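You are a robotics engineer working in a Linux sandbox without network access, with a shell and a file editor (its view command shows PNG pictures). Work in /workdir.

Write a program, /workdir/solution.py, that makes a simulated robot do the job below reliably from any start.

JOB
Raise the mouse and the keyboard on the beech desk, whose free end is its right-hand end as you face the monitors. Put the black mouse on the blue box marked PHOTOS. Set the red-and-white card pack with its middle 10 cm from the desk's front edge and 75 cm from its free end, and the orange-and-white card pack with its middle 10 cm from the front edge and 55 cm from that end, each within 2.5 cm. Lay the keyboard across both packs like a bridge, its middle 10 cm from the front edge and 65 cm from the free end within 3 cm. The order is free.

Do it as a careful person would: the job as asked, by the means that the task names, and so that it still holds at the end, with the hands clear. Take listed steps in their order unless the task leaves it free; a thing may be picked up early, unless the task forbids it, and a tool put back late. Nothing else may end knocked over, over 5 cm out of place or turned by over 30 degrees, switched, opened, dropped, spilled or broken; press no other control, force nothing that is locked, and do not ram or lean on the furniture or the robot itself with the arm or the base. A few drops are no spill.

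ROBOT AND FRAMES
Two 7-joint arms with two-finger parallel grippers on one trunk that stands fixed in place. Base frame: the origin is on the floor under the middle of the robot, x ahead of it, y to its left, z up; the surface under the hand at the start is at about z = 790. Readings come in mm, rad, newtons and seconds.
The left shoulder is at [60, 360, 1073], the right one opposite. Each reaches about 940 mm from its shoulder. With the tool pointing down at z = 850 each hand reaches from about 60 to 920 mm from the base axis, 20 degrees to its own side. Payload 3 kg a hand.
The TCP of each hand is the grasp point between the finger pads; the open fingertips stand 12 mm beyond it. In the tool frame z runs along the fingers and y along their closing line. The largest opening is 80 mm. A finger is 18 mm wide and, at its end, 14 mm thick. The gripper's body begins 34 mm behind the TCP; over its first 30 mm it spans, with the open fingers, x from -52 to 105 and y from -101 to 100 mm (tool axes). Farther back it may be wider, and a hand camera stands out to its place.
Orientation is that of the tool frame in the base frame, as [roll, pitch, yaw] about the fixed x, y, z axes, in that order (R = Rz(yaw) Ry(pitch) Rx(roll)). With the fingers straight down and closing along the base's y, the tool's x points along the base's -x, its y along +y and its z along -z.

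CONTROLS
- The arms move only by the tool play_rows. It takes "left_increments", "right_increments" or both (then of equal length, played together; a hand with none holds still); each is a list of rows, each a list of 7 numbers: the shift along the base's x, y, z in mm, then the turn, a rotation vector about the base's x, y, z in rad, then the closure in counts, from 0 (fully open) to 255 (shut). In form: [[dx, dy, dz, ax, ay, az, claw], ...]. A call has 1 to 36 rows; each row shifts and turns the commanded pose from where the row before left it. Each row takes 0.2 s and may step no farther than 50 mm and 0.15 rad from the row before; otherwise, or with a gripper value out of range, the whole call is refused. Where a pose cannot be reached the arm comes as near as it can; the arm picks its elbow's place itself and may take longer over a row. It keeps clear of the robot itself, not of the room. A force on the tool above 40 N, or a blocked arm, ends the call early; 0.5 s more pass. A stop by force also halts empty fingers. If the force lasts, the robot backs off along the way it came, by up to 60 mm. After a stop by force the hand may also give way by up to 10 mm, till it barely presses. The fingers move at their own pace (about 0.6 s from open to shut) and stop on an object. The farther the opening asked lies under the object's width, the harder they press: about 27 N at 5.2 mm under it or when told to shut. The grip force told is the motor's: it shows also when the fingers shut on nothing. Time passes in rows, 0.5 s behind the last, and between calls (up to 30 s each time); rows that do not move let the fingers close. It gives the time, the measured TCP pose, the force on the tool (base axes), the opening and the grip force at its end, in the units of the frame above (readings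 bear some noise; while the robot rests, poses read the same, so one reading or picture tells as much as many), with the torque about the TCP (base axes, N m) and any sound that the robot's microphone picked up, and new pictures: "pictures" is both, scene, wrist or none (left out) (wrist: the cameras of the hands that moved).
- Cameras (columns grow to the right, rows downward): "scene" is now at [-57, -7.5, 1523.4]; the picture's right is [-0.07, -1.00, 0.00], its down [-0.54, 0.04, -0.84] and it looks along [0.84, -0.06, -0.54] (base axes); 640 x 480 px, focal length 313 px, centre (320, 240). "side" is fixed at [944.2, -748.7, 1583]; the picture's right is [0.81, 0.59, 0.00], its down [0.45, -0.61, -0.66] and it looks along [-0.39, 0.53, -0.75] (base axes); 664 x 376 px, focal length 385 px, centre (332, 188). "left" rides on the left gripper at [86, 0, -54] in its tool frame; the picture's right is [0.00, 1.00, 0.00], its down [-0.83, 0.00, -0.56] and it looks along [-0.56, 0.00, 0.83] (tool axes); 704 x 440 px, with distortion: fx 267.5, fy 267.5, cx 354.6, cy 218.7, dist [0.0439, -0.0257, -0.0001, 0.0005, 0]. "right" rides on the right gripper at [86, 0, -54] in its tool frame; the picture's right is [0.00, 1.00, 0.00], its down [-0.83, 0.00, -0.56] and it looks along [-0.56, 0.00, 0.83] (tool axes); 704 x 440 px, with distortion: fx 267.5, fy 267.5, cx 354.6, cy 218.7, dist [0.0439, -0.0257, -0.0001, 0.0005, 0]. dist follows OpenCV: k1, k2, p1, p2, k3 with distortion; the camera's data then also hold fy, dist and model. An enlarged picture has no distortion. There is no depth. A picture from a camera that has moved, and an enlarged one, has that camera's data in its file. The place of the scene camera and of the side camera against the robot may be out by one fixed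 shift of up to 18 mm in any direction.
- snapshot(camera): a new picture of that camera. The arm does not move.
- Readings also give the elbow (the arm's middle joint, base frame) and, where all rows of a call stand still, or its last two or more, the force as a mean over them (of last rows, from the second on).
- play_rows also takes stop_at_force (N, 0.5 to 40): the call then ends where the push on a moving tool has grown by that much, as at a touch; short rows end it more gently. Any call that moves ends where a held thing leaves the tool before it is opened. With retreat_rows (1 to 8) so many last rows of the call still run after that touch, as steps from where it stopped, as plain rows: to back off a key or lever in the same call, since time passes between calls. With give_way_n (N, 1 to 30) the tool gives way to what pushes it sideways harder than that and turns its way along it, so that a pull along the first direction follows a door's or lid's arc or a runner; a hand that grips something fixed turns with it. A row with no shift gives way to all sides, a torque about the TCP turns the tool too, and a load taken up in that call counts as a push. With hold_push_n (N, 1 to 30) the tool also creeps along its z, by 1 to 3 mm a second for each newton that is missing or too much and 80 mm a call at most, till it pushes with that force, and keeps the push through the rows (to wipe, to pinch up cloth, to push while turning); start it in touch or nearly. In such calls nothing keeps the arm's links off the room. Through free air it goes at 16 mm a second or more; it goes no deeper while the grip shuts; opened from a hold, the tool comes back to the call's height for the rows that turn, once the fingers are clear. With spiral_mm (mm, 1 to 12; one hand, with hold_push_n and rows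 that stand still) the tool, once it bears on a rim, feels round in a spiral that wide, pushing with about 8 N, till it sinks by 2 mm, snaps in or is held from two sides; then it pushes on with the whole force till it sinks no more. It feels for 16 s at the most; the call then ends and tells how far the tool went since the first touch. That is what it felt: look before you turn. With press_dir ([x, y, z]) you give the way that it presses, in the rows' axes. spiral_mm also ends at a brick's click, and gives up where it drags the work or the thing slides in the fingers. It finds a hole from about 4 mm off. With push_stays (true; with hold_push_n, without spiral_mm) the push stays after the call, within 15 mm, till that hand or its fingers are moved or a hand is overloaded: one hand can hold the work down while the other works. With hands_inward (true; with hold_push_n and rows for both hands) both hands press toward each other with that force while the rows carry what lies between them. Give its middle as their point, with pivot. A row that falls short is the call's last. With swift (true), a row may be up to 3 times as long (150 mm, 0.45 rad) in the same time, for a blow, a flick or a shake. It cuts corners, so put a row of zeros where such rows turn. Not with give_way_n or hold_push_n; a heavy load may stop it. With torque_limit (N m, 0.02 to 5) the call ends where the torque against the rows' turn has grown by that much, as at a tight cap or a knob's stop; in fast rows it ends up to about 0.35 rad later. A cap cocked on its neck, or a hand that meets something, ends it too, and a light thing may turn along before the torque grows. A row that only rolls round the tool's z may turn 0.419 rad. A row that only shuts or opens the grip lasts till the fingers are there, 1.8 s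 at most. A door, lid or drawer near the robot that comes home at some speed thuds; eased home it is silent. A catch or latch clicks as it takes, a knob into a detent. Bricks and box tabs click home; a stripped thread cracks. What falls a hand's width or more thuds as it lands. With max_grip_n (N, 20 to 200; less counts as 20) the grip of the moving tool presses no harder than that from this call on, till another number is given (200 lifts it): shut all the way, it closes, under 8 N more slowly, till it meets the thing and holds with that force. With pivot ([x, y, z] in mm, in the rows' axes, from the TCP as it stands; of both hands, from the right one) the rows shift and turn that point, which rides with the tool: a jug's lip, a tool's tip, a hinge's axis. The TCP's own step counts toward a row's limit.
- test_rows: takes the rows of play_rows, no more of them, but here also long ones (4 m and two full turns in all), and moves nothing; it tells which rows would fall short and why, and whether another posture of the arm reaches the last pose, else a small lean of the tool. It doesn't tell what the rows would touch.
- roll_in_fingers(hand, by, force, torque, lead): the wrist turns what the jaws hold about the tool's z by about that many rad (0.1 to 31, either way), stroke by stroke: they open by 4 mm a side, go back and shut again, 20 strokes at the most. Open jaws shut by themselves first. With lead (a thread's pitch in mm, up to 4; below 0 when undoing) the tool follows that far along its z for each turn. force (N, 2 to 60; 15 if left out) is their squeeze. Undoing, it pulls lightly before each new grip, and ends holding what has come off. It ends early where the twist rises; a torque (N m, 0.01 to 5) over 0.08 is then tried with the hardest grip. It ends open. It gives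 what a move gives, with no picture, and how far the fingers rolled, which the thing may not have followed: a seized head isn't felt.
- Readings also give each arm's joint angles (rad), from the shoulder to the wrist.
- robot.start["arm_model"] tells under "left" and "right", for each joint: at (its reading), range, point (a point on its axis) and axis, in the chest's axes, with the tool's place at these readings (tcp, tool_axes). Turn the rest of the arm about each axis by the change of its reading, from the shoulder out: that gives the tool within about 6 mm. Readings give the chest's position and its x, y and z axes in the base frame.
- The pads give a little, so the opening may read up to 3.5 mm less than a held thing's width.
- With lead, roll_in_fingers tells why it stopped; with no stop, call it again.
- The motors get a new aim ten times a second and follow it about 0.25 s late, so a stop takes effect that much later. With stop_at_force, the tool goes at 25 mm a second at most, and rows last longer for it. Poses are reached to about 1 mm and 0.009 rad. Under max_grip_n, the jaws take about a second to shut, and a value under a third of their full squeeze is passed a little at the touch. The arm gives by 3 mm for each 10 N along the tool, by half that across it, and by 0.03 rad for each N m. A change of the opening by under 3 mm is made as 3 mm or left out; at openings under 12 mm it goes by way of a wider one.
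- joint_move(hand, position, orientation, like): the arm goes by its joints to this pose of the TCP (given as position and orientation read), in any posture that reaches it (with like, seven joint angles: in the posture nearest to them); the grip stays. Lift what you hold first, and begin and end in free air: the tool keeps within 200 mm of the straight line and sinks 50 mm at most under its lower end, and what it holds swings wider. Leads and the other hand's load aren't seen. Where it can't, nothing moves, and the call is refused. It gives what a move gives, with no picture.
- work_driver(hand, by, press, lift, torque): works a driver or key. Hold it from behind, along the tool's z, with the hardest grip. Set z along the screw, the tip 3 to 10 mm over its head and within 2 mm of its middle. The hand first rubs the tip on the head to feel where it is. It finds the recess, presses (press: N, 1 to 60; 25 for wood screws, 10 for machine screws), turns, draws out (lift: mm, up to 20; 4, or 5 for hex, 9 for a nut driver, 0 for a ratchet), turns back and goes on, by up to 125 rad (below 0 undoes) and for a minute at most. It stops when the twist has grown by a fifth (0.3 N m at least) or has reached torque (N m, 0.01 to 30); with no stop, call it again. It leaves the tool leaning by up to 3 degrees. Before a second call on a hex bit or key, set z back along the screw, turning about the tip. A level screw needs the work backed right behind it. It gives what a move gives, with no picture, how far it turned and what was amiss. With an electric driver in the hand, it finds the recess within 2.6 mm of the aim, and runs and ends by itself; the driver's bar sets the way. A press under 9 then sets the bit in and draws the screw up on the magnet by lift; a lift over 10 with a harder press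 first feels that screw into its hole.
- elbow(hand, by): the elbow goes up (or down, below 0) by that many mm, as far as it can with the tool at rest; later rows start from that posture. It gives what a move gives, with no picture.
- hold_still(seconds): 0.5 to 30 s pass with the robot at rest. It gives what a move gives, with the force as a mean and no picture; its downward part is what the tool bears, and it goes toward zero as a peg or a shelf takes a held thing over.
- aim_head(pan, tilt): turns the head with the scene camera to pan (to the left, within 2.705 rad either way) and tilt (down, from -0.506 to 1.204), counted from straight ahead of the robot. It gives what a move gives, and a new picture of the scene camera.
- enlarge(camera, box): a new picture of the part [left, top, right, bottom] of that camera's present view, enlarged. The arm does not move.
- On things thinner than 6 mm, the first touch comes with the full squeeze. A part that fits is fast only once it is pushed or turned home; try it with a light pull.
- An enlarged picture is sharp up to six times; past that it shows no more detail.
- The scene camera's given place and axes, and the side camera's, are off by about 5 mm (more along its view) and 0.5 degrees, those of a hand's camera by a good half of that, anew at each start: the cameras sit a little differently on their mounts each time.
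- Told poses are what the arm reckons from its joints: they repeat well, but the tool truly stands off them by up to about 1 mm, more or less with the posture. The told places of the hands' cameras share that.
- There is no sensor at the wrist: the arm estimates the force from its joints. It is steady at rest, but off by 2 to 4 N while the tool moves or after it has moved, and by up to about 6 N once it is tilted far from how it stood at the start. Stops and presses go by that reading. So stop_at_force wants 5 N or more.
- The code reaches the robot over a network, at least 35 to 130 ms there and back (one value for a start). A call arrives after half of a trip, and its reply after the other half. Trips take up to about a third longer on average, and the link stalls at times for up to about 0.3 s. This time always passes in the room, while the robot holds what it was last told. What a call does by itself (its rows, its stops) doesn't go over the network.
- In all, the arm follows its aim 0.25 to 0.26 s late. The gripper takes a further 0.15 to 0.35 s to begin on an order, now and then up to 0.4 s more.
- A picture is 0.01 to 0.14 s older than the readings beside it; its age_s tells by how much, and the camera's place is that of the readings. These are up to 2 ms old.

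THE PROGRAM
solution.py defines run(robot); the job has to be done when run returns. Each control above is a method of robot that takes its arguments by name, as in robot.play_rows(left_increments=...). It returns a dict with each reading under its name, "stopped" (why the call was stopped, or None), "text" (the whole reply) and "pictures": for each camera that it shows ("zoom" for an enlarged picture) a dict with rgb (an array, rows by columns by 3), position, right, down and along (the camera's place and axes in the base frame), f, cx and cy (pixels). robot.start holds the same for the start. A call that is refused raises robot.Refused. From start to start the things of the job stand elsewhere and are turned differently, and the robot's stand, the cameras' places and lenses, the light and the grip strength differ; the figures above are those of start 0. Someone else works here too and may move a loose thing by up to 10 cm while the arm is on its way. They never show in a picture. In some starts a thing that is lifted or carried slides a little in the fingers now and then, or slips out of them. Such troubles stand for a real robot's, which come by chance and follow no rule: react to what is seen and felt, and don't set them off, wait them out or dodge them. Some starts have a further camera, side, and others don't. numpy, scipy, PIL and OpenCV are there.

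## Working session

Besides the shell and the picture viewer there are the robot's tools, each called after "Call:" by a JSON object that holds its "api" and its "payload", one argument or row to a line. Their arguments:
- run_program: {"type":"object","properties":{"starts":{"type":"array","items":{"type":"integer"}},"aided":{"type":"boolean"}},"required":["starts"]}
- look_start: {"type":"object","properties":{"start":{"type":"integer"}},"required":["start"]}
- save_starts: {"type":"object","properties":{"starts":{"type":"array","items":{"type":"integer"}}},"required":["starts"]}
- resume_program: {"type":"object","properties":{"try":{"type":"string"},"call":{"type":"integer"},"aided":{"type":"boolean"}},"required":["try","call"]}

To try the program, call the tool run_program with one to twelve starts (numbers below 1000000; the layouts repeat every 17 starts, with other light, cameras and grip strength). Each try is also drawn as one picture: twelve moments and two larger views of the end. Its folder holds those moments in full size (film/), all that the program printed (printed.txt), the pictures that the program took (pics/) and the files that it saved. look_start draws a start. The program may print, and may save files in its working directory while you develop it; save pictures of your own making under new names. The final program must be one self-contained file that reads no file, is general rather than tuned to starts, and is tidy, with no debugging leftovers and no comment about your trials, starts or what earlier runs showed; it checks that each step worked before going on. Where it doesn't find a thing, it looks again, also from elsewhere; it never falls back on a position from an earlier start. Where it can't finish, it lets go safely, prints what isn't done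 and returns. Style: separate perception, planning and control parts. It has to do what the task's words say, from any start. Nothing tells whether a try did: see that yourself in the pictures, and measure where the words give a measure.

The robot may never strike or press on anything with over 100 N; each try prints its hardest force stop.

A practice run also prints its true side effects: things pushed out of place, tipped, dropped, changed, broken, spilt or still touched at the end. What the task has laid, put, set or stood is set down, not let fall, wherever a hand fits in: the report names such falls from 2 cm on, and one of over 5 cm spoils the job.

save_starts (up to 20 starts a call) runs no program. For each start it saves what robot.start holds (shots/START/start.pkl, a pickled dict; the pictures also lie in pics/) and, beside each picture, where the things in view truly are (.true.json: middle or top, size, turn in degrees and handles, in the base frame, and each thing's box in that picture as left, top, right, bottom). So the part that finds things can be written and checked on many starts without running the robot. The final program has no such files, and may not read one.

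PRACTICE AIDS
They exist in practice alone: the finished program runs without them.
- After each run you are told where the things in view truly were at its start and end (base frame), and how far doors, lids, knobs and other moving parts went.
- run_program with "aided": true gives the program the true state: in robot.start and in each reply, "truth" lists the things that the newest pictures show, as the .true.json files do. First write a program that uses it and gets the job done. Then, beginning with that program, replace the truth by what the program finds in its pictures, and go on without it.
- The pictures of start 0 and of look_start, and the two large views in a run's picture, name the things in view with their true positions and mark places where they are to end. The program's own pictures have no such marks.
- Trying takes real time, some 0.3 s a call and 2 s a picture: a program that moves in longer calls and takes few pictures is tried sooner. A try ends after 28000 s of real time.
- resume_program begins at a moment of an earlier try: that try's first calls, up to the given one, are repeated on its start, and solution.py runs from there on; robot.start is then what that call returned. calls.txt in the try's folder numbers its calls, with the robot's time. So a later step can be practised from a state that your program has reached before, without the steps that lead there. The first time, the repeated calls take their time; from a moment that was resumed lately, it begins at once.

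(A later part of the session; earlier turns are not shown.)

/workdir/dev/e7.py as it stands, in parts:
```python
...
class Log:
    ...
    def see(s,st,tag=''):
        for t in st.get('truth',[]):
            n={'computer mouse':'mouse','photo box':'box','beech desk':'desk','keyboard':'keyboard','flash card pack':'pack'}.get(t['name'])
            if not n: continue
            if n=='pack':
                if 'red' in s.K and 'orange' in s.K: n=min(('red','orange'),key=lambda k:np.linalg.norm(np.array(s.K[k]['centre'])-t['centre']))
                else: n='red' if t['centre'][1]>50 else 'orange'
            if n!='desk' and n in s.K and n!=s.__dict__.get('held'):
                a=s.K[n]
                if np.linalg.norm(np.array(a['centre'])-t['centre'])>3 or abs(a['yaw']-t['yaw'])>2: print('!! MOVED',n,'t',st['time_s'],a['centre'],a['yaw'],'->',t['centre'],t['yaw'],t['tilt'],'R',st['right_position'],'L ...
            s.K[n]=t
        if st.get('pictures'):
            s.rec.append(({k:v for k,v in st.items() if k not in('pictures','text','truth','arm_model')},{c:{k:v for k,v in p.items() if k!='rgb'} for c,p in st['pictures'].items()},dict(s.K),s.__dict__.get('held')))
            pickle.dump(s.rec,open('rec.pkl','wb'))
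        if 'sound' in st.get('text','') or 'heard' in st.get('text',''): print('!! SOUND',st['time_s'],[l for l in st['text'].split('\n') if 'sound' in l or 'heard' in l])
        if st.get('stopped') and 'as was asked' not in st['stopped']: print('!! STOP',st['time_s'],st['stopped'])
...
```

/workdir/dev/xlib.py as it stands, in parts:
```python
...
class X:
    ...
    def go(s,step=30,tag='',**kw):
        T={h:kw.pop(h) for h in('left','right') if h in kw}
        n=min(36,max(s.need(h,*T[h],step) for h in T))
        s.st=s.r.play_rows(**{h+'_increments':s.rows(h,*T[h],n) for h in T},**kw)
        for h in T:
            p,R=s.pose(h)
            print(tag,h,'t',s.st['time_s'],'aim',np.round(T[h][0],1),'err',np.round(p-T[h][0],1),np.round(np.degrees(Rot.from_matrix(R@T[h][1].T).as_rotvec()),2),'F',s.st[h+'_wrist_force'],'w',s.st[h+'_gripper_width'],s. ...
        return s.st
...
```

Call:
{"api": "run_program", "payload": {
  "starts": [2,3,4,7],
  "aided": true
}}

```text
start 2: the program ran to its end; ended at 86 s after 40 calls; force stops 0; side effects: none; picture: runs/009_start2/film.png
truly, at the start (base frame, mm): computer mouse middle [880.0, -285.0, 810.0], turned -100.0 degrees; photo box middle [647.0, -450.0, 810.0], turned -92.0 degrees; flash card pack middle [680.0, 304.0, 801.0], turned 0.0 degrees; beech desk top [910.0, 170.0, 790.0], turned -90.0 degrees; flash card pack middle [655.0, -241.0, 801.0], turned 0.0 degrees; keyboard middle [820.0, -10.0, 803.0], turned -90.0 degrees; audio lead middle [826.0, -351.0, 792.0]; keyboard space key middle [777.0, 80.0, 818.0], slid to -0.0 (shut 0.0, open 2.0); keyboard key y middle [803.0, 164.0, 817.0], slid to -0.0 (shut 0.0, open 2.0); keyboard minus key middle [786.0, -185.0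, 820.0], slid to -0.0 (shut 0.0, open 2.0); keyboard key x middle [803.0, 145.0, 818.0], slid to -0.0 (shut 0.0, open 2.0); keyboard key c middle [803.0, 125.0, 818.0], slid to -0.0 (shut 0.0, open 2.0); keyboard key v middle [803.0, 106.0, 818.0], slid to -0.0 (shut 0.0, open 2.0); keyboard key b middle [803.0, 86.0, 818.0], slid to -0.0 (shut 0.0, open 2.0); keyboard key a middle [825.0, 171.0, 817.0], slid to -0.0 (shut 0.0, open 2.0); keyboard key n middle [803.0, 67.0, 818.0], slid to -0.0 (shut 0.0, open 2.0)
truly, at the end (base frame, mm): computer mouse middle [647.0, -450.0, 850.0], turned -1.0 degrees; photo box middle [647.0, -450.0, 810.0], turned -92.0 degrees; flash card pack middle [659.0, 90.0, 801.0], turned 0.0 degrees; beech desk top [910.0, 170.0, 790.0], turned -90.0 degrees; flash card pack middle [660.0, -110.0, 801.0], turned 0.0 degrees; keyboard middle [661.0, -10.0, 823.0], turned -90.0 degrees; keyboard key y middle [644.0, 164.0, 839.0], slid to -0.0 (shut 0.0, open 2.0); keyboard key x middle [644.0, 144.0, 839.0], slid to -0.0 (shut 0.0, open 2.0); keyboard key a middle [666.0, 171.0, 839.0], slid to -0.0 (shut 0.0, open 2.0); keyboard key c middle [644.0, 125.0, 839.0], slid to -0.0 (shut 0.0, open 2.0); keyboard key s middle [666.0, 151.0, 839.0], slid to -0.0 (shut 0.0, open 2.0); keyboard key d middle [666.0, 132.0, 839.0], slid to -0.0 (shut 0.0, open 2.0); keyboard key q middle [689.0, 178.0, 839.0], slid to -0.0 (shut 0.0, open 2.0); keyboard key v middle [644.0, 105.0, 839.0], slid to -0.0 (shut 0.0, open 2.0); keyboard space key middle [618.0, 80.0, 839.0], slid to -0.0 (shut 0.0, open 2.0); keyboard key w middle [689.0, 158.0, 839.0], slid to -0.0 (shut 0.0, open 2.0)
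truly, parts that move: keyboard space key slides from 0 (shut) to 2 (open) mm: -0 at the start, -0 to -0 on the way, -0 at the end; keyboard key y slides from 0 (shut) to 2 (open) mm: -0 at the start, -0 to -0 on the way, -0 at the end; keyboard minus key slides from 0 (shut) to 2 (open) mm: -0 at the start, -0 to -0 on the way, -0 at the end; keyboard key x slides from 0 (shut) to 2 (open) mm: -0 at the start, -0 to -0 on the way, -0 at the end; keyboard key c slides from 0 (shut) to 2 (open) mm: -0 at the start, -0 to -0 on the way, -0 at the end; keyboard key v slides from 0 (shut) to 2 (open) mm: -0 at the start, -0 to -0 on the way, -0 at the end; keyboard key b slides from 0 (shut) to 2 (open) mm: -0 at the start, -0 to -0 on the way, -0 at the end; keyboard key a slides from 0 (shut) to 2 (open) mm: -0 at the start, -0 to -0 on the way, -0 at the end
 MOVED orange t 69.9 [659.0, 90.0, 801.0] 0.0 -> [660.0, -110.0, 801.0] 0.0 0 R [821.0, -240.4, 809.4] L [821.6, 220.0, 808.9]
## kb squeeze 69.9 [821.6, 220.0, 808.9] [821.0, -240.4, 809.4] [-3.89, 20.36, 1.29] [-1.83, -21.16, 2.67] [822.0, -10.0, 803.0] -90.0 0 [790.0, 815.0]
!! MOVED orange t 73.0 [660.0, -110.0, 801.0] 0.0 -> [659.0, 90.0, 801.0] 0.0 0 R [820.8, -240.3, 840.2] L [821.3, 220.0, 839.9]
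!! MOVED orange t 73.0 [659.0, 90.0, 801.0] 0.0 -> [660.0, -110.0, 801.0] 0.0 0 R [820.8, -240.3, 840.2] L [821.3, 220.0, 839.9]
## kb lift 73.0 [821.3, 220.0, 839.9] [820.8, -240.3, 840.2] [-1.22, 25.45, -5.98] [-0.03, -26.32, -4.63] [822.0, -10.0, 833.0] -90.0 0 [820.0, 846.0]
!! MOVED orange t 77.4 [660.0, -110.0, 801.0] 0.0 -> [659.0, 90.0, 801.0] 0.0 0 R [660.7, -240.9, 840.9] L [660.7, 219.4, 841.2]
!! MOVED orange t 77.4 [659.0, 90.0, 801.0] 0.0 -> [660.0, -110.0, 801.0] 0.0 0 R [660.7, -240.9, 840.9] L [660.7, 219.4, 841.2]
## kb carry 77.4 [660.7, 219.4, 841.2] [660.7, -240.9, 840.9] [-0.26, 26.22, -5.55] [0.24, -27.65, -4.96] [662.0, -11.0, 834.0] -90.0 1 [821.0, 848.0]
!! MOVED orange t 80.1 [660.0, -110.0, 801.0] 0.0 -> [659.0, 90.0, 801.0] 0.0 0 R [660.6, -240.7, 826.8] L [661.7, 219.8, 829.5]
!! MOVED orange t 80.1 [659.0, 90.0, 801.0] 0.0 -> [660.0, -110.0, 801.0] 0.0 0 R [660.6, -240.7, 826.8] L [661.7, 219.8, 829.5]
## kb lower 80.1 [661.7, 219.8, 829.5] [660.6, -240.7, 826.8] [-3.4, 25.41, 7.73] [-0.57, -27.09, 3.14] [662.0, -10.0, 823.0] -90.0 0 [812.0, 834.0]
!! MOVED orange t 81.8 [660.0, -110.0, 801.0] 0.0 -> [659.0, 90.0, 801.0] 0.0 0 R [659.3, -252.2, 826.6] L [659.5, 231.2, 827.1]
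!! MOVED orange t 81.8 [659.0, 90.0, 801.0] 0.0 -> [660.0, -110.0, 801.0] 0.0 0 R [659.3, -252.2, 826.6] L [659.5, 231.2, 827.1]
!! MOVED orange t 83.2 [660.0, -110.0, 801.0] 0.0 -> [659.0, 90.0, 801.0] 0.0 0 R [660.9, -255.5, 937.0] L [661.8, 235.0, 939.4]
!! MOVED orange t 83.2 [659.0, 90.0, 801.0] 0.0 -> [660.0, -110.0, 801.0] 0.0 0 R [660.9, -255.5, 937.0] L [661.8, 235.0, 939.4]
!! MOVED orange t 85.5 [660.0, -110.0, 801.0] 0.0 -> [659.0, 90.0, 801.0] 0.0 0 R [539.9, -330.6, 1099.8] L [540.6, 219.5, 1099.4]
!! MOVED orange t 85.5 [659.0, 90.0, 801.0] 0.0 -> [660.0, -110.0, 801.0] 0.0 0 R [539.9, -330.6, 1099.8] L [540.6, 219.5, 1099.4]
## END {'red': (array([121., 964.]), 817.0, 1), 'orange': (array([100., 550.]), 801.0, 0), 'keyboard': (array([101., 650.]), 823.0, 0), 'mouse': (array([ 87., 210.]), 850.0, 0), 'box': (array([ 87., 210.]), 810.0, 0)}

start 3: the program ran to its end; ended at 81 s after 40 calls; force stops 0; side effects: none; picture: runs/009_start3/film.png
truly, at the start (base frame, mm): computer mouse middle [830.0, -185.0, 810.0], turned -100.0 degrees; photo box middle [654.0, -344.0, 810.0], turned -49.0 degrees; flash card pack middle [620.0, 390.0, 801.0], turned 0.0 degrees; beech desk top [860.0, 270.0, 790.0], turned -90.0 degrees; flash card pack middle [635.0, -158.0, 801.0], turned 0.0 degrees; keyboard middle [770.0, 90.0, 803.0], turned -90.0 degrees; keyboard space key middle [727.0, 180.0, 818.0], slid to -0.0 (shut 0.0, open 2.0); keyboard key x middle [753.0, 245.0, 818.0], slid to -0.0 (shut 0.0, open 2.0); keyboard key c middle [753.0, 225.0, 818.0], slid to -0.0 (shut 0.0, open 2.0); keyboard key y middle [753.0, 264.0, 817.0], slid to -0.0 (shut 0.0, open 2.0); keyboard key v middle [753.0, 206.0, 818.0], slid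 to -0.0 (shut 0.0, open 2.0); keyboard key b middle [753.0, 186.0, 818.0], slid to -0.0 (shut 0.0, open 2.0); keyboard key n middle [753.0, 167.0, 818.0], slid to -0.0 (shut 0.0, open 2.0); keyboard key m middle [753.0, 147.0, 818.0], slid to -0.0 (shut 0.0, open 2.0); keyboard key d middle [775.0, 232.0, 818.0], slid to -0.0 (shut 0.0, open 2.0); keyboard key s middle [775.0, 252.0, 817.0], slid to -0.0 (shut 0.0, open 2.0)
truly, at the end (base frame, mm): computer mouse middle [653.0, -344.0, 850.0], turned -137.0 degrees; photo box middle [654.0, -344.0, 810.0], turned -49.0 degrees; flash card pack middle [611.0, 190.0, 801.0], turned 0.0 degrees; beech desk top [860.0, 270.0, 790.0], turned -90.0 degrees; flash card pack middle [610.0, -10.0, 801.0], turned 0.0 degrees; keyboard middle [610.0, 91.0, 823.0], turned -90.0 degrees; keyboard space key middle [567.0, 181.0, 839.0], slid to -0.0 (shut 0.0, open 2.0); keyboard key c middle [593.0, 226.0, 839.0], slid to -0.0 (shut 0.0, open 2.0); keyboard key v middle [593.0, 206.0, 839.0], slid to -0.0 (shut 0.0, open 2.0); keyboard key x middle [593.0, 245.0, 839.0], slid to -0.0 (shut 0.0, open 2.0); keyboard key b middle [593.0, 187.0, 839.0], slid to -0.0 (shut 0.0, open 2.0); keyboard key y middle [593.0, 265.0, 839.0], slid to -0.0 (shut 0.0, open 2.0); keyboard key n middle [593.0, 167.0, 839.0], slid to -0.0 (shut 0.0, open 2.0); keyboard key f middle [615.0, 213.0, 839.0], slid to -0.0 (shut 0.0, open 2.0); keyboard key d middle [615.0, 233.0, 839.0], slid to -0.0 (shut 0.0, open 2.0); keyboard key g middle [615.0, 194.0, 839.0], slid to -0.0 (shut 0.0, open 2.0)
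truly, parts that move: keyboard space key slides from 0 (shut) to 2 (open) mm: -0 at the start, -0 to -0 on the way, -0 at the end; keyboard key x slides from 0 (shut) to 2 (open) mm: -0 at the start, -0 to -0 on the way, -0 at the end; keyboard key c slides from 0 (shut) to 2 (open) mm: -0 at the start, -0 to -0 on the way, -0 at the end; keyboard key y slides from 0 (shut) to 2 (open) mm: -0 at the start, -0 to -0 on the way, -0 at the end; keyboard key v slides from 0 (shut) to 2 (open) mm: -0 at the start, -0 to -0 on the way, -0 at the end; keyboard key b slides from 0 (shut) to 2 (open) mm: -0 at the start, -0 to -0 on the way, -0 at the end; keyboard key n slides from 0 (shut) to 2 (open) mm: -0 at the start, -0 to -0 on the way, -0 at the end; keyboard key m slides from 0 (shut) to 2 (open) mm: -0 at the start, -0 to -0 on the way, -0 at the end
## orange gripped 9.4 [0.4 0.7 3.2] 0.0 0 63.6
## orange lifted 10.4 [0.3 0.7 2.9] 0.0 0 63.6
## orange carried 12.6 [0.3 0.9 3.1] 0.0 1 63.6
## red gripped 28.4 [0.2 0.  4. ] 0.0 0 63.6
## red lifted 29.4 [0.  0.  3.7] 0.0 0 63.6
## red carried 32.2 [-0.4 -0.4  4.1] 0.0 1 63.6
## mouse gripped 45.8 [-0.4 -0.2 -0.6] -100.0 0 65.4
## mouse lifted 47.8 [ 0.   0.2 -0.6] -100.0 1 65.4
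## mouse carried 50.5 [ 0.9 -1.1  0.8] -138.0 6 64.8
## kb squeeze 65.1 [769.6, 320.6, 807.2] [771.6, -139.8, 808.3] [0.88, 21.35, 1.38] [-3.94, -20.84, 2.0] [771.0, 91.0, 803.0] -90.0 0 [790.0, 815.0]
## kb lift 68.1 [769.7, 321.3, 839.4] [771.7, -139.1, 840.6] [-0.27, 26.81, -5.14] [-0.56, -25.0, -6.03] [771.0, 91.0, 835.0] -90.0 0 [822.0, 848.0]
## kb carry 72.5 [609.8, 320.7, 841.2] [611.6, -139.6, 840.5] [0.47, 26.86, -6.27] [-0.46, -24.96, -5.26] [611.0, 91.0, 836.0] -90.0 1 [823.0, 848.0]
## kb lower 75.1 [609.8, 320.9, 828.0] [611.2, -139.5, 826.5] [-3.23, 27.0, 3.34] [-1.8, -25.44, 1.16] [611.0, 91.0, 823.0] -90.0 0 [812.0, 834.0]
## END {'red': (array([101., 750.]), 801.0, 0), 'orange': (array([100., 550.]), 801.0, 0), 'keyboard': (array([100., 651.]), 823.0, 0), 'mouse': (array([143., 216.]), 850.0, 0), 'box': (array([144., 216.]), 810.0, 0)}

start 4: the program ran to its end; ended at 84 s after 40 calls; force stops 0; side effects: none; picture: runs/009_start4/film.png
truly, at the start (base frame, mm): computer mouse middle [830.0, -285.0, 810.0], turned -100.0 degrees; photo box middle [653.0, -572.0, 810.0], turned -87.0 degrees; flash card pack middle [629.0, 309.0, 801.0], turned 0.0 degrees; beech desk top [860.0, 170.0, 790.0], turned -90.0 degrees; flash card pack middle [616.0, -274.0, 801.0], turned 0.0 degrees; keyboard middle [770.0, -10.0, 803.0], turned -90.0 degrees; keyboard space key middle [727.0, 80.0, 818.0], slid to -0.0 (shut 0.0, open 2.0); keyboard key v middle [753.0, 106.0, 818.0], slid to -0.0 (shut 0.0, open 2.0); keyboard key b middle [753.0, 86.0, 818.0], slid to -0.0 (shut 0.0, open 2.0); keyboard key c middle [753.0, 125.0, 818.0], slid to -0.0 (shut 0.0, open 2.0); keyboard key n middle [753.0, 67.0, 818.0], slid to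 -0.0 (shut 0.0, open 2.0); keyboard key x middle [753.0, 145.0, 818.0], slid to -0.0 (shut 0.0, open 2.0); keyboard key m middle [753.0, 47.0, 818.0], slid to -0.0 (shut 0.0, open 2.0); keyboard key y middle [753.0, 164.0, 817.0], slid to -0.0 (shut 0.0, open 2.0); keyboard key f middle [775.0, 113.0, 818.0], slid to -0.0 (shut 0.0, open 2.0); keyboard key g middle [775.0, 93.0, 818.0], slid to -0.0 (shut 0.0, open 2.0)
truly, at the end (base frame, mm): computer mouse middle [653.0, -570.0, 850.0], turned -177.0 degrees; photo box middle [653.0, -572.0, 810.0], turned -87.0 degrees; flash card pack middle [611.0, 88.0, 801.0], turned 0.0 degrees; beech desk top [860.0, 170.0, 790.0], turned -90.0 degrees; flash card pack middle [610.0, -110.0, 801.0], turned 0.0 degrees; keyboard middle [610.0, -10.0, 823.0], turned -90.0 degrees; keyboard key y middle [593.0, 164.0, 839.0], slid to -0.0 (shut 0.0, open 2.0); keyboard key a middle [616.0, 171.0, 839.0], slid to -0.0 (shut 0.0, open 2.0); keyboard key x middle [593.0, 145.0, 839.0], slid to -0.0 (shut 0.0, open 2.0); keyboard key s middle [616.0, 152.0, 839.0], slid to -0.0 (shut 0.0, open 2.0); keyboard key q middle [638.0, 178.0, 839.0], slid to -0.0 (shut 0.0, open 2.0); keyboard key c middle [593.0, 125.0, 839.0], slid to -0.0 (shut 0.0, open 2.0); keyboard key d middle [616.0, 132.0, 839.0], slid to -0.0 (shut 0.0, open 2.0); keyboard key w middle [638.0, 159.0, 839.0], slid to -0.0 (shut 0.0, open 2.0); keyboard key v middle [593.0, 106.0, 839.0], slid to -0.0 (shut 0.0, open 2.0); keyboard key one middle [661.0, 185.0, 839.0], slid to -0.0 (shut 0.0, open 2.0)
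truly, parts that move: keyboard space key slides from 0 (shut) to 2 (open) mm: -0 at the start, -0 to -0 on the way, -0 at the end; keyboard key v slides from 0 (shut) to 2 (open) mm: -0 at the start, -0 to -0 on the way, -0 at the end; keyboard key b slides from 0 (shut) to 2 (open) mm: -0 at the start, -0 to -0 on the way, -0 at the end; keyboard key c slides from 0 (shut) to 2 (open) mm: -0 at the start, -0 to -0 on the way, -0 at the end; keyboard key n slides from 0 (shut) to 2 (open) mm: -0 at the start, -0 to -0 on the way, -0 at the end; keyboard key x slides from 0 (shut) to 2 (open) mm: -0 at the start, -0 to -0 on the way, -0 at the end; keyboard key m slides from 0 (shut) to 2 (open) mm: -0 at the start, -0 to -0 on the way, -0 at the end; keyboard key y slides from 0 (shut) to 2 (open) mm: -0 at the start, -0 to -0 on the way, -0 at the end
8.4]
!! MOVED orange t 69.2 [610.0, 88.0, 801.0] 0.0 -> [610.0, -110.0, 801.0] 0.0 0 R [770.0, -239.5, 809.3] L [771.5, 220.4, 808.4]
## kb squeeze 69.2 [771.5, 220.4, 808.4] [770.0, -239.5, 809.3] [-2.84, 20.8, 2.04] [-0.38, -21.11, 0.93] [771.0, -10.0, 803.0] -90.0 0 [790.0, 816.0]
!! MOVED orange t 72.1 [610.0, -110.0, 801.0] 0.0 -> [610.0, 88.0, 801.0] 0.0 0 R [769.8, -239.1, 840.9] L [770.9, 220.6, 839.5]
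!! MOVED orange t 72.1 [610.0, 88.0, 801.0] 0.0 -> [610.0, -110.0, 801.0] 0.0 0 R [769.8, -239.1, 840.9] L [770.9, 220.6, 839.5]
## kb lift 72.1 [770.9, 220.6, 839.5] [769.8, -239.1, 840.9] [0.69, 25.26, -5.7] [1.7, -26.99, -3.22] [771.0, -10.0, 834.0] -90.0 1 [821.0, 847.0]
!! MOVED orange t 76.5 [610.0, -110.0, 801.0] 0.0 -> [610.0, 88.0, 801.0] 0.0 0 R [610.2, -239.4, 842.0] L [610.8, 220.7, 840.1]
!! MOVED orange t 76.5 [610.0, 88.0, 801.0] 0.0 -> [610.0, -110.0, 801.0] 0.0 0 R [610.2, -239.4, 842.0] L [610.8, 220.7, 840.1]
## kb carry 76.5 [610.8, 220.7, 840.1] [610.2, -239.4, 842.0] [0.48, 26.11, -5.0] [1.02, -26.9, -4.04] [611.0, -10.0, 835.0] -90.0 1 [821.0, 849.0]
!! MOVED orange t 79.1 [610.0, -110.0, 801.0] 0.0 -> [611.0, 88.0, 801.0] 0.0 0 R [610.4, -239.5, 827.3] L [611.0, 220.6, 828.6]
!! MOVED orange t 79.1 [611.0, 88.0, 801.0] 0.0 -> [610.0, -110.0, 801.0] 0.0 0 R [610.4, -239.5, 827.3] L [611.0, 220.6, 828.6]
## kb lower 79.1 [611.0, 220.6, 828.6] [610.4, -239.5, 827.3] [-2.94, 25.63, 9.29] [-0.42, -26.63, 0.87] [611.0, -10.0, 823.0] -90.0 0 [812.0, 834.0]
!! MOVED orange t 80.7 [610.0, -110.0, 801.0] 0.0 -> [611.0, 88.0, 801.0] 0.0 0 R [609.6, -252.9, 826.9] L [610.1, 232.9, 826.8]
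!! MOVED orange t 80.7 [611.0, 88.0, 801.0] 0.0 -> [610.0, -110.0, 801.0] 0.0 0 R [609.6, -252.9, 826.9] L [610.1, 232.9, 826.8]
!! MOVED orange t 82.0 [610.0, -110.0, 801.0] 0.0 -> [611.0, 88.0, 801.0] 0.0 0 R [610.7, -255.0, 937.1] L [610.4, 236.8, 938.1]
!! MOVED orange t 82.0 [611.0, 88.0, 801.0] 0.0 -> [610.0, -110.0, 801.0] 0.0 0 R [610.7, -255.0, 937.1] L [610.4, 236.8, 938.1]
!! MOVED orange t 84.0 [610.0, -110.0, 801.0] 0.0 -> [611.0, 88.0, 801.0] 0.0 0 R [539.5, -329.4, 1099.9] L [540.2, 219.1, 1099.6]
!! MOVED orange t 84.0 [611.0, 88.0, 801.0] 0.0 -> [610.0, -110.0, 801.0] 0.0 0 R [539.5, -329.4, 1099.9] L [540.2, 219.1, 1099.6]
## END {'red': (array([119., 969.]), 818.0, 1), 'orange': (array([100., 550.]), 801.0, 0), 'keyboard': (array([100., 650.]), 823.0, 0), 'mouse': (array([143.,  90.]), 850.0, 0), 'box': (array([143.,  88.]), 810.0, 0)}

start 7: the program ran to its end; ended at 84 s after 40 calls; force stops 0; side effects: none; picture: runs/009_start7/film.png
truly, at the start (base frame, mm): computer mouse middle [880.0, -285.0, 810.0], turned -100.0 degrees; photo box middle [612.0, -432.0, 810.0], turned 90.0 degrees; flash card pack middle [656.0, 292.0, 801.0], turned 0.0 degrees; beech desk top [910.0, 170.0, 790.0], turned -90.0 degrees; flash card pack middle [634.0, -256.0, 801.0], turned 0.0 degrees; keyboard middle [820.0, -10.0, 803.0], turned -90.0 degrees; keyboard key y middle [803.0, 164.0, 817.0], slid to -0.0 (shut 0.0, open 2.0); keyboard key x middle [803.0, 145.0, 818.0], slid to -0.0 (shut 0.0, open 2.0); keyboard key c middle [803.0, 125.0, 818.0], slid to -0.0 (shut 0.0, open 2.0); keyboard key a middle [825.0, 171.0, 817.0], slid to -0.0 (shut 0.0, open 2.0); keyboard space key middle [777.0, 80.0, 818.0], slid to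 -0.0 (shut 0.0, open 2.0); keyboard key s middle [825.0, 152.0, 817.0], slid to -0.0 (shut 0.0, open 2.0); keyboard key v middle [803.0, 106.0, 818.0], slid to -0.0 (shut 0.0, open 2.0); keyboard key d middle [825.0, 132.0, 818.0], slid to -0.0 (shut 0.0, open 2.0); keyboard key b middle [803.0, 86.0, 818.0], slid to -0.0 (shut 0.0, open 2.0); keyboard key q middle [848.0, 178.0, 817.0], slid to -0.0 (shut 0.0, open 2.0)
truly, at the end (base frame, mm): computer mouse middle [612.0, -432.0, 850.0], turned 180.0 degrees; photo box middle [612.0, -432.0, 810.0], turned 90.0 degrees; flash card pack middle [660.0, 90.0, 801.0], turned 0.0 degrees; beech desk top [910.0, 170.0, 790.0], turned -90.0 degrees; flash card pack middle [660.0, -110.0, 801.0], turned 0.0 degrees; keyboard middle [661.0, -10.0, 823.0], turned -90.0 degrees; keyboard key y middle [644.0, 164.0, 839.0], slid to -0.0 (shut 0.0, open 2.0); keyboard key x middle [644.0, 145.0, 839.0], slid to -0.0 (shut 0.0, open 2.0); keyboard key a middle [666.0, 171.0, 839.0], slid to -0.0 (shut 0.0, open 2.0); keyboard key c middle [644.0, 125.0, 839.0], slid to -0.0 (shut 0.0, open 2.0); keyboard key s middle [666.0, 152.0, 839.0], slid to -0.0 (shut 0.0, open 2.0); keyboard key d middle [666.0, 132.0, 839.0], slid to -0.0 (shut 0.0, open 2.0); keyboard key v middle [644.0, 106.0, 839.0], slid to -0.0 (shut 0.0, open 2.0); keyboard key q middle [689.0, 178.0, 839.0], slid to -0.0 (shut 0.0, open 2.0); keyboard space key middle [618.0, 80.0, 839.0], slid to -0.0 (shut 0.0, open 2.0); keyboard key w middle [689.0, 159.0, 839.0], slid to -0.0 (shut 0.0, open 2.0)
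truly, parts that move: keyboard key y slides from 0 (shut) to 2 (open) mm: -0 at the start, -0 to -0 on the way, -0 at the end; keyboard key x slides from 0 (shut) to 2 (open) mm: -0 at the start, -0 to -0 on the way, -0 at the end; keyboard key c slides from 0 (shut) to 2 (open) mm: -0 at the start, -0 to -0 on the way, -0 at the end; keyboard key a slides from 0 (shut) to 2 (open) mm: -0 at the start, -0 to -0 on the way, -0 at the end; keyboard space key slides from 0 (shut) to 2 (open) mm: -0 at the start, -0 to -0 on the way, -0 at the end; keyboard key s slides from 0 (shut) to 2 (open) mm: -0 at the start, -0 to -0 on the way, -0 at the end; keyboard key v slides from 0 (shut) to 2 (open) mm: -0 at the start, -0 to -0 on the way, -0 at the end; keyboard key d slides from 0 (shut) to 2 (open) mm: -0 at the start, -0 to -0 on the way, -0 at the end
]
!! MOVED orange t 68.2 [660.0, 90.0, 801.0] 0.0 -> [660.0, -110.0, 801.0] 0.0 0 R [820.8, -240.9, 808.2] L [822.4, 220.2, 809.6]
## kb squeeze 68.2 [822.4, 220.2, 809.6] [820.8, -240.9, 808.2] [-0.88, 19.67, 1.13] [-2.33, -22.78, 1.7] [821.0, -10.0, 803.0] -90.0 0 [790.0, 815.0]
!! MOVED orange t 71.3 [660.0, -110.0, 801.0] 0.0 -> [660.0, 90.0, 801.0] 0.0 0 R [821.0, -240.5, 839.1] L [821.9, 220.5, 840.2]
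!! MOVED orange t 71.3 [660.0, 90.0, 801.0] 0.0 -> [660.0, -110.0, 801.0] 0.0 0 R [821.0, -240.5, 839.1] L [821.9, 220.5, 840.2]
## kb lift 71.3 [821.9, 220.5, 840.2] [821.0, -240.5, 839.1] [-0.96, 24.58, -7.11] [1.25, -27.04, -6.34] [821.0, -9.0, 833.0] -90.0 1 [820.0, 846.0]
!! MOVED orange t 75.7 [660.0, -110.0, 801.0] 0.0 -> [660.0, 90.0, 801.0] 0.0 0 R [660.5, -241.2, 840.1] L [661.4, 220.0, 841.2]
!! MOVED orange t 75.7 [660.0, 90.0, 801.0] 0.0 -> [660.0, -110.0, 801.0] 0.0 0 R [660.5, -241.2, 840.1] L [661.4, 220.0, 841.2]
## kb carry 75.7 [661.4, 220.0, 841.2] [660.5, -241.2, 840.1] [0.08, 26.57, -6.84] [2.73, -26.49, -3.8] [661.0, -10.0, 834.0] -90.0 1 [821.0, 847.0]
!! MOVED orange t 78.3 [660.0, -110.0, 801.0] 0.0 -> [660.0, 90.0, 801.0] 0.0 0 R [660.9, -240.8, 826.2] L [662.2, 220.5, 830.2]
!! MOVED orange t 78.3 [660.0, 90.0, 801.0] 0.0 -> [660.0, -110.0, 801.0] 0.0 0 R [660.9, -240.8, 826.2] L [662.2, 220.5, 830.2]
## kb lower 78.3 [662.2, 220.5, 830.2] [660.9, -240.8, 826.2] [-2.35, 26.42, 5.92] [-1.29, -26.91, 3.43] [661.0, -10.0, 823.0] -90.0 0 [812.0, 834.0]
!! MOVED orange t 80.0 [660.0, -110.0, 801.0] 0.0 -> [660.0, 90.0, 801.0] 0.0 0 R [660.3, -251.6, 826.9] L [661.0, 231.3, 827.1]
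!! MOVED orange t 80.0 [660.0, 90.0, 801.0] 0.0 -> [660.0, -110.0, 801.0] 0.0 0 R [660.3, -251.6, 826.9] L [661.0, 231.3, 827.1]
!! MOVED orange t 81.4 [660.0, -110.0, 801.0] 0.0 -> [660.0, 90.0, 801.0] 0.0 0 R [661.3, -257.2, 935.6] L [661.3, 235.5, 940.1]
!! MOVED orange t 81.4 [660.0, 90.0, 801.0] 0.0 -> [660.0, -110.0, 801.0] 0.0 0 R [661.3, -257.2, 935.6] L [661.3, 235.5, 940.1]
!! MOVED orange t 83.6 [660.0, -110.0, 801.0] 0.0 -> [660.0, 90.0, 801.0] 0.0 0 R [539.5, -329.8, 1099.2] L [540.8, 220.3, 1099.9]
!! MOVED orange t 83.6 [660.0, 90.0, 801.0] 0.0 -> [660.0, -110.0, 801.0] 0.0 0 R [539.5, -329.8, 1099.2] L [540.8, 220.3, 1099.9]
## END {'red': (array([ 96., 953.]), 818.0, 1), 'orange': (array([100., 550.]), 801.0, 0), 'keyboard': (array([101., 650.]), 823.0, 0), 'mouse': (array([ 52., 228.]), 850.0, 0), 'box': (array([ 52., 228.]), 810.0, 0)}
```

```bash
cd /workdir/runs; for s in 2 3 4 7; do echo == $s; grep -E "^(##|!!)" 009_start$s/printed.txt | grep -v "## kb" | awk '!/MOVED orange t (3[5-9]|[4-9][0-9])/' | cut -c1-170 | grep -v END; done; ls 009_start2; ls /workdir
```

```text
== 2
## orange gripped 9.4 [-0.4  0.1  4.6] 0.0 0 63.7
## orange lifted 10.5 [0.5 0.1 4.3] 0.0 0 63.7
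## orange carried 12.5 [0.4 0.  4.7] 0.0 0 63.7
## red gripped 28.6 [0.5 0.2 4.4] 0.0 0 63.7
## red lifted 29.7 [-0.2  0.   4.4] 0.0 1 63.7
!! MOVED orange t 32.7 [660.0, -110.0, 801.0] 0.0 -> [660.0, 89.0, 819.0] 0.0 0 R [680.5, -259.4, 960.9] L [659.8, 89.5, 822.9]
!! MOVED orange t 32.7 [660.0, 89.0, 819.0] 0.0 -> [660.0, -110.0, 801.0] 0.0 0 R [680.5, -259.4, 960.9] L [659.8, 89.5, 822.9]
## red carried 32.7 [ -21.2 -214.5    5.9] 0.0 1 63.7
!! MOVED orange t 34.8 [660.0, -110.0, 801.0] 0.0 -> [660.0, 89.0, 801.0] 0.0 0 R [680.5, -259.1, 960.9] L [660.1, 89.0, 805.0]
!! MOVED orange t 34.8 [660.0, 89.0, 801.0] 0.0 -> [660.0, -110.0, 801.0] 0.0 0 R [680.5, -259.1, 960.9] L [660.1, 89.0, 805.0]
## mouse gripped 47.0 [ 0.2 -0.2 -2. ] -100.0 0 65.0
## mouse lifted 49.1 [ 0.7  0.5 -2.6] -100.0 0 65.0
## mouse carried 52.9 [-0.5  0.2 -1.6] -1.0 0 65.0
== 3
## orange gripped 9.4 [0.4 0.7 3.2] 0.0 0 63.6
## orange lifted 10.4 [0.3 0.7 2.9] 0.0 0 63.6
## orange carried 12.6 [0.3 0.9 3.1] 0.0 1 63.6
## red gripped 28.4 [0.2 0.  4. ] 0.0 0 63.6
## red lifted 29.4 [0.  0.  3.7] 0.0 0 63.6
## red carried 32.2 [-0.4 -0.4  4.1] 0.0 1 63.6
## mouse gripped 45.8 [-0.4 -0.2 -0.6] -100.0 0 65.4
## mouse lifted 47.8 [ 0.   0.2 -0.6] -100.0 1 65.4
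## mouse carried 50.5 [ 0.9 -1.1  0.8] -138.0 6 64.8
== 4
## orange gripped 10.0 [0.2 0.6 3.6] 0.0 0 63.5
## orange lifted 10.9 [-0.1  0.3  3.5] 0.0 1 63.5
## orange carried 13.3 [0.  0.3 3.6] 0.0 0 63.5
## red gripped 29.3 [0.2 0.3 4.3] 0.0 0 63.5
## red lifted 30.2 [0.4 0.2 4. ] 0.0 1 63.5
!! MOVED orange t 33.2 [610.0, -110.0, 801.0] 0.0 -> [610.0, 89.0, 817.0] 0.0 1 R [631.0, -260.7, 960.2] L [610.2, 89.7, 821.5]
!! MOVED orange t 33.2 [610.0, 89.0, 817.0] 0.0 -> [610.0, -110.0, 801.0] 0.0 0 R [631.0, -260.7, 960.2] L [610.2, 89.7, 821.5]
## red carried 33.2 [ -18.8 -219.3    3.5] 0.0 1 63.5
## mouse gripped 47.1 [-0.2  0.2 -1. ] -100.0 0 65.4
## mouse lifted 49.6 [ 2.6  0.1 -0.5] -100.0 4 65.0
## mouse carried 53.5 [ 0.  -2.5 -0.5] -178.0 4 65.0
== 7
## orange gripped 9.4 [ 0.6 -0.2  4.4] 0.0 0 63.6
## orange lifted 10.4 [-0.2 -0.2  4.7] 0.0 0 63.6
## orange carried 12.6 [1.  0.2 4.7] 0.0 0 63.6
## red gripped 28.4 [ 0.3 -0.1  4.2] 0.0 0 63.6
## red lifted 29.4 [-0.1 -0.5  3.7] 0.0 1 63.6
!! MOVED orange t 32.3 [660.0, -110.0, 801.0] 0.0 -> [661.0, 90.0, 817.0] 0.0 1 R [679.9, -259.4, 960.7] L [660.7, 90.4, 821.6]
!! MOVED orange t 32.3 [661.0, 90.0, 817.0] 0.0 -> [660.0, -110.0, 801.0] 0.0 0 R [679.9, -259.4, 960.7] L [660.7, 90.4, 821.6]
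## red carried 32.3 [   4.7 -202.6    3.6] 0.0 1 63.6
!! MOVED orange t 34.1 [660.0, -110.0, 801.0] 0.0 -> [660.0, 90.0, 801.0] 0.0 0 R [679.9, -259.6, 960.7] L [659.7, 89.5, 805.3]
!! MOVED orange t 34.1 [660.0, 90.0, 801.0] 0.0 -> [660.0, -110.0, 801.0] 0.0 0 R [679.9, -259.6, 960.7] L [659.7, 89.5, 805.3]
## mouse gripped 46.4 [-0.3 -1.1 -0.4] -100.0 0 65.3
## mouse lifted 48.4 [ 0.1 -1.2 -0.5] -101.0 1 65.3
## mouse carried 52.0 [-0.1 -0.8 -0.3] 179.0 1 65.3
calls.txt
film
film.png
pics
printed.txt
rec.pkl
solution.py
dev
pics
runs
shots
solution.py
start0
tab.py
```

```bash
cd /workdir; python3 - <<'E'
s=open('dev/e7.py').read()
s=s.replace("""                if 'red' in s.K and 'orange' in s.K: n=min(('red','orange'),key=lambda k:np.linalg.norm(np.array(s.K[k]['centre'])-t['centre']))
                else: n='red' if t['centre'][1]>50 else 'orange'""","""                d=[u for u in s.start['truth'] if u['name']=='beech desk'][0]['top']
                n='red' if t['centre'][1]>d[1]-180 else 'orange'""")
s="import builtins\ndef print(*a): builtins.print(*a,file=open('log.txt','a'))\n"+s
open('dev/e7.py','w').write(s)
E
cat dev/xlib.py dev/e7.py > solution.py; sed -i 's/^            print(tag,h/            if 0: print(tag,h/; s/for h in hs: print(.grip.*$/pass/' solution.py
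```

```text
(no output)
```

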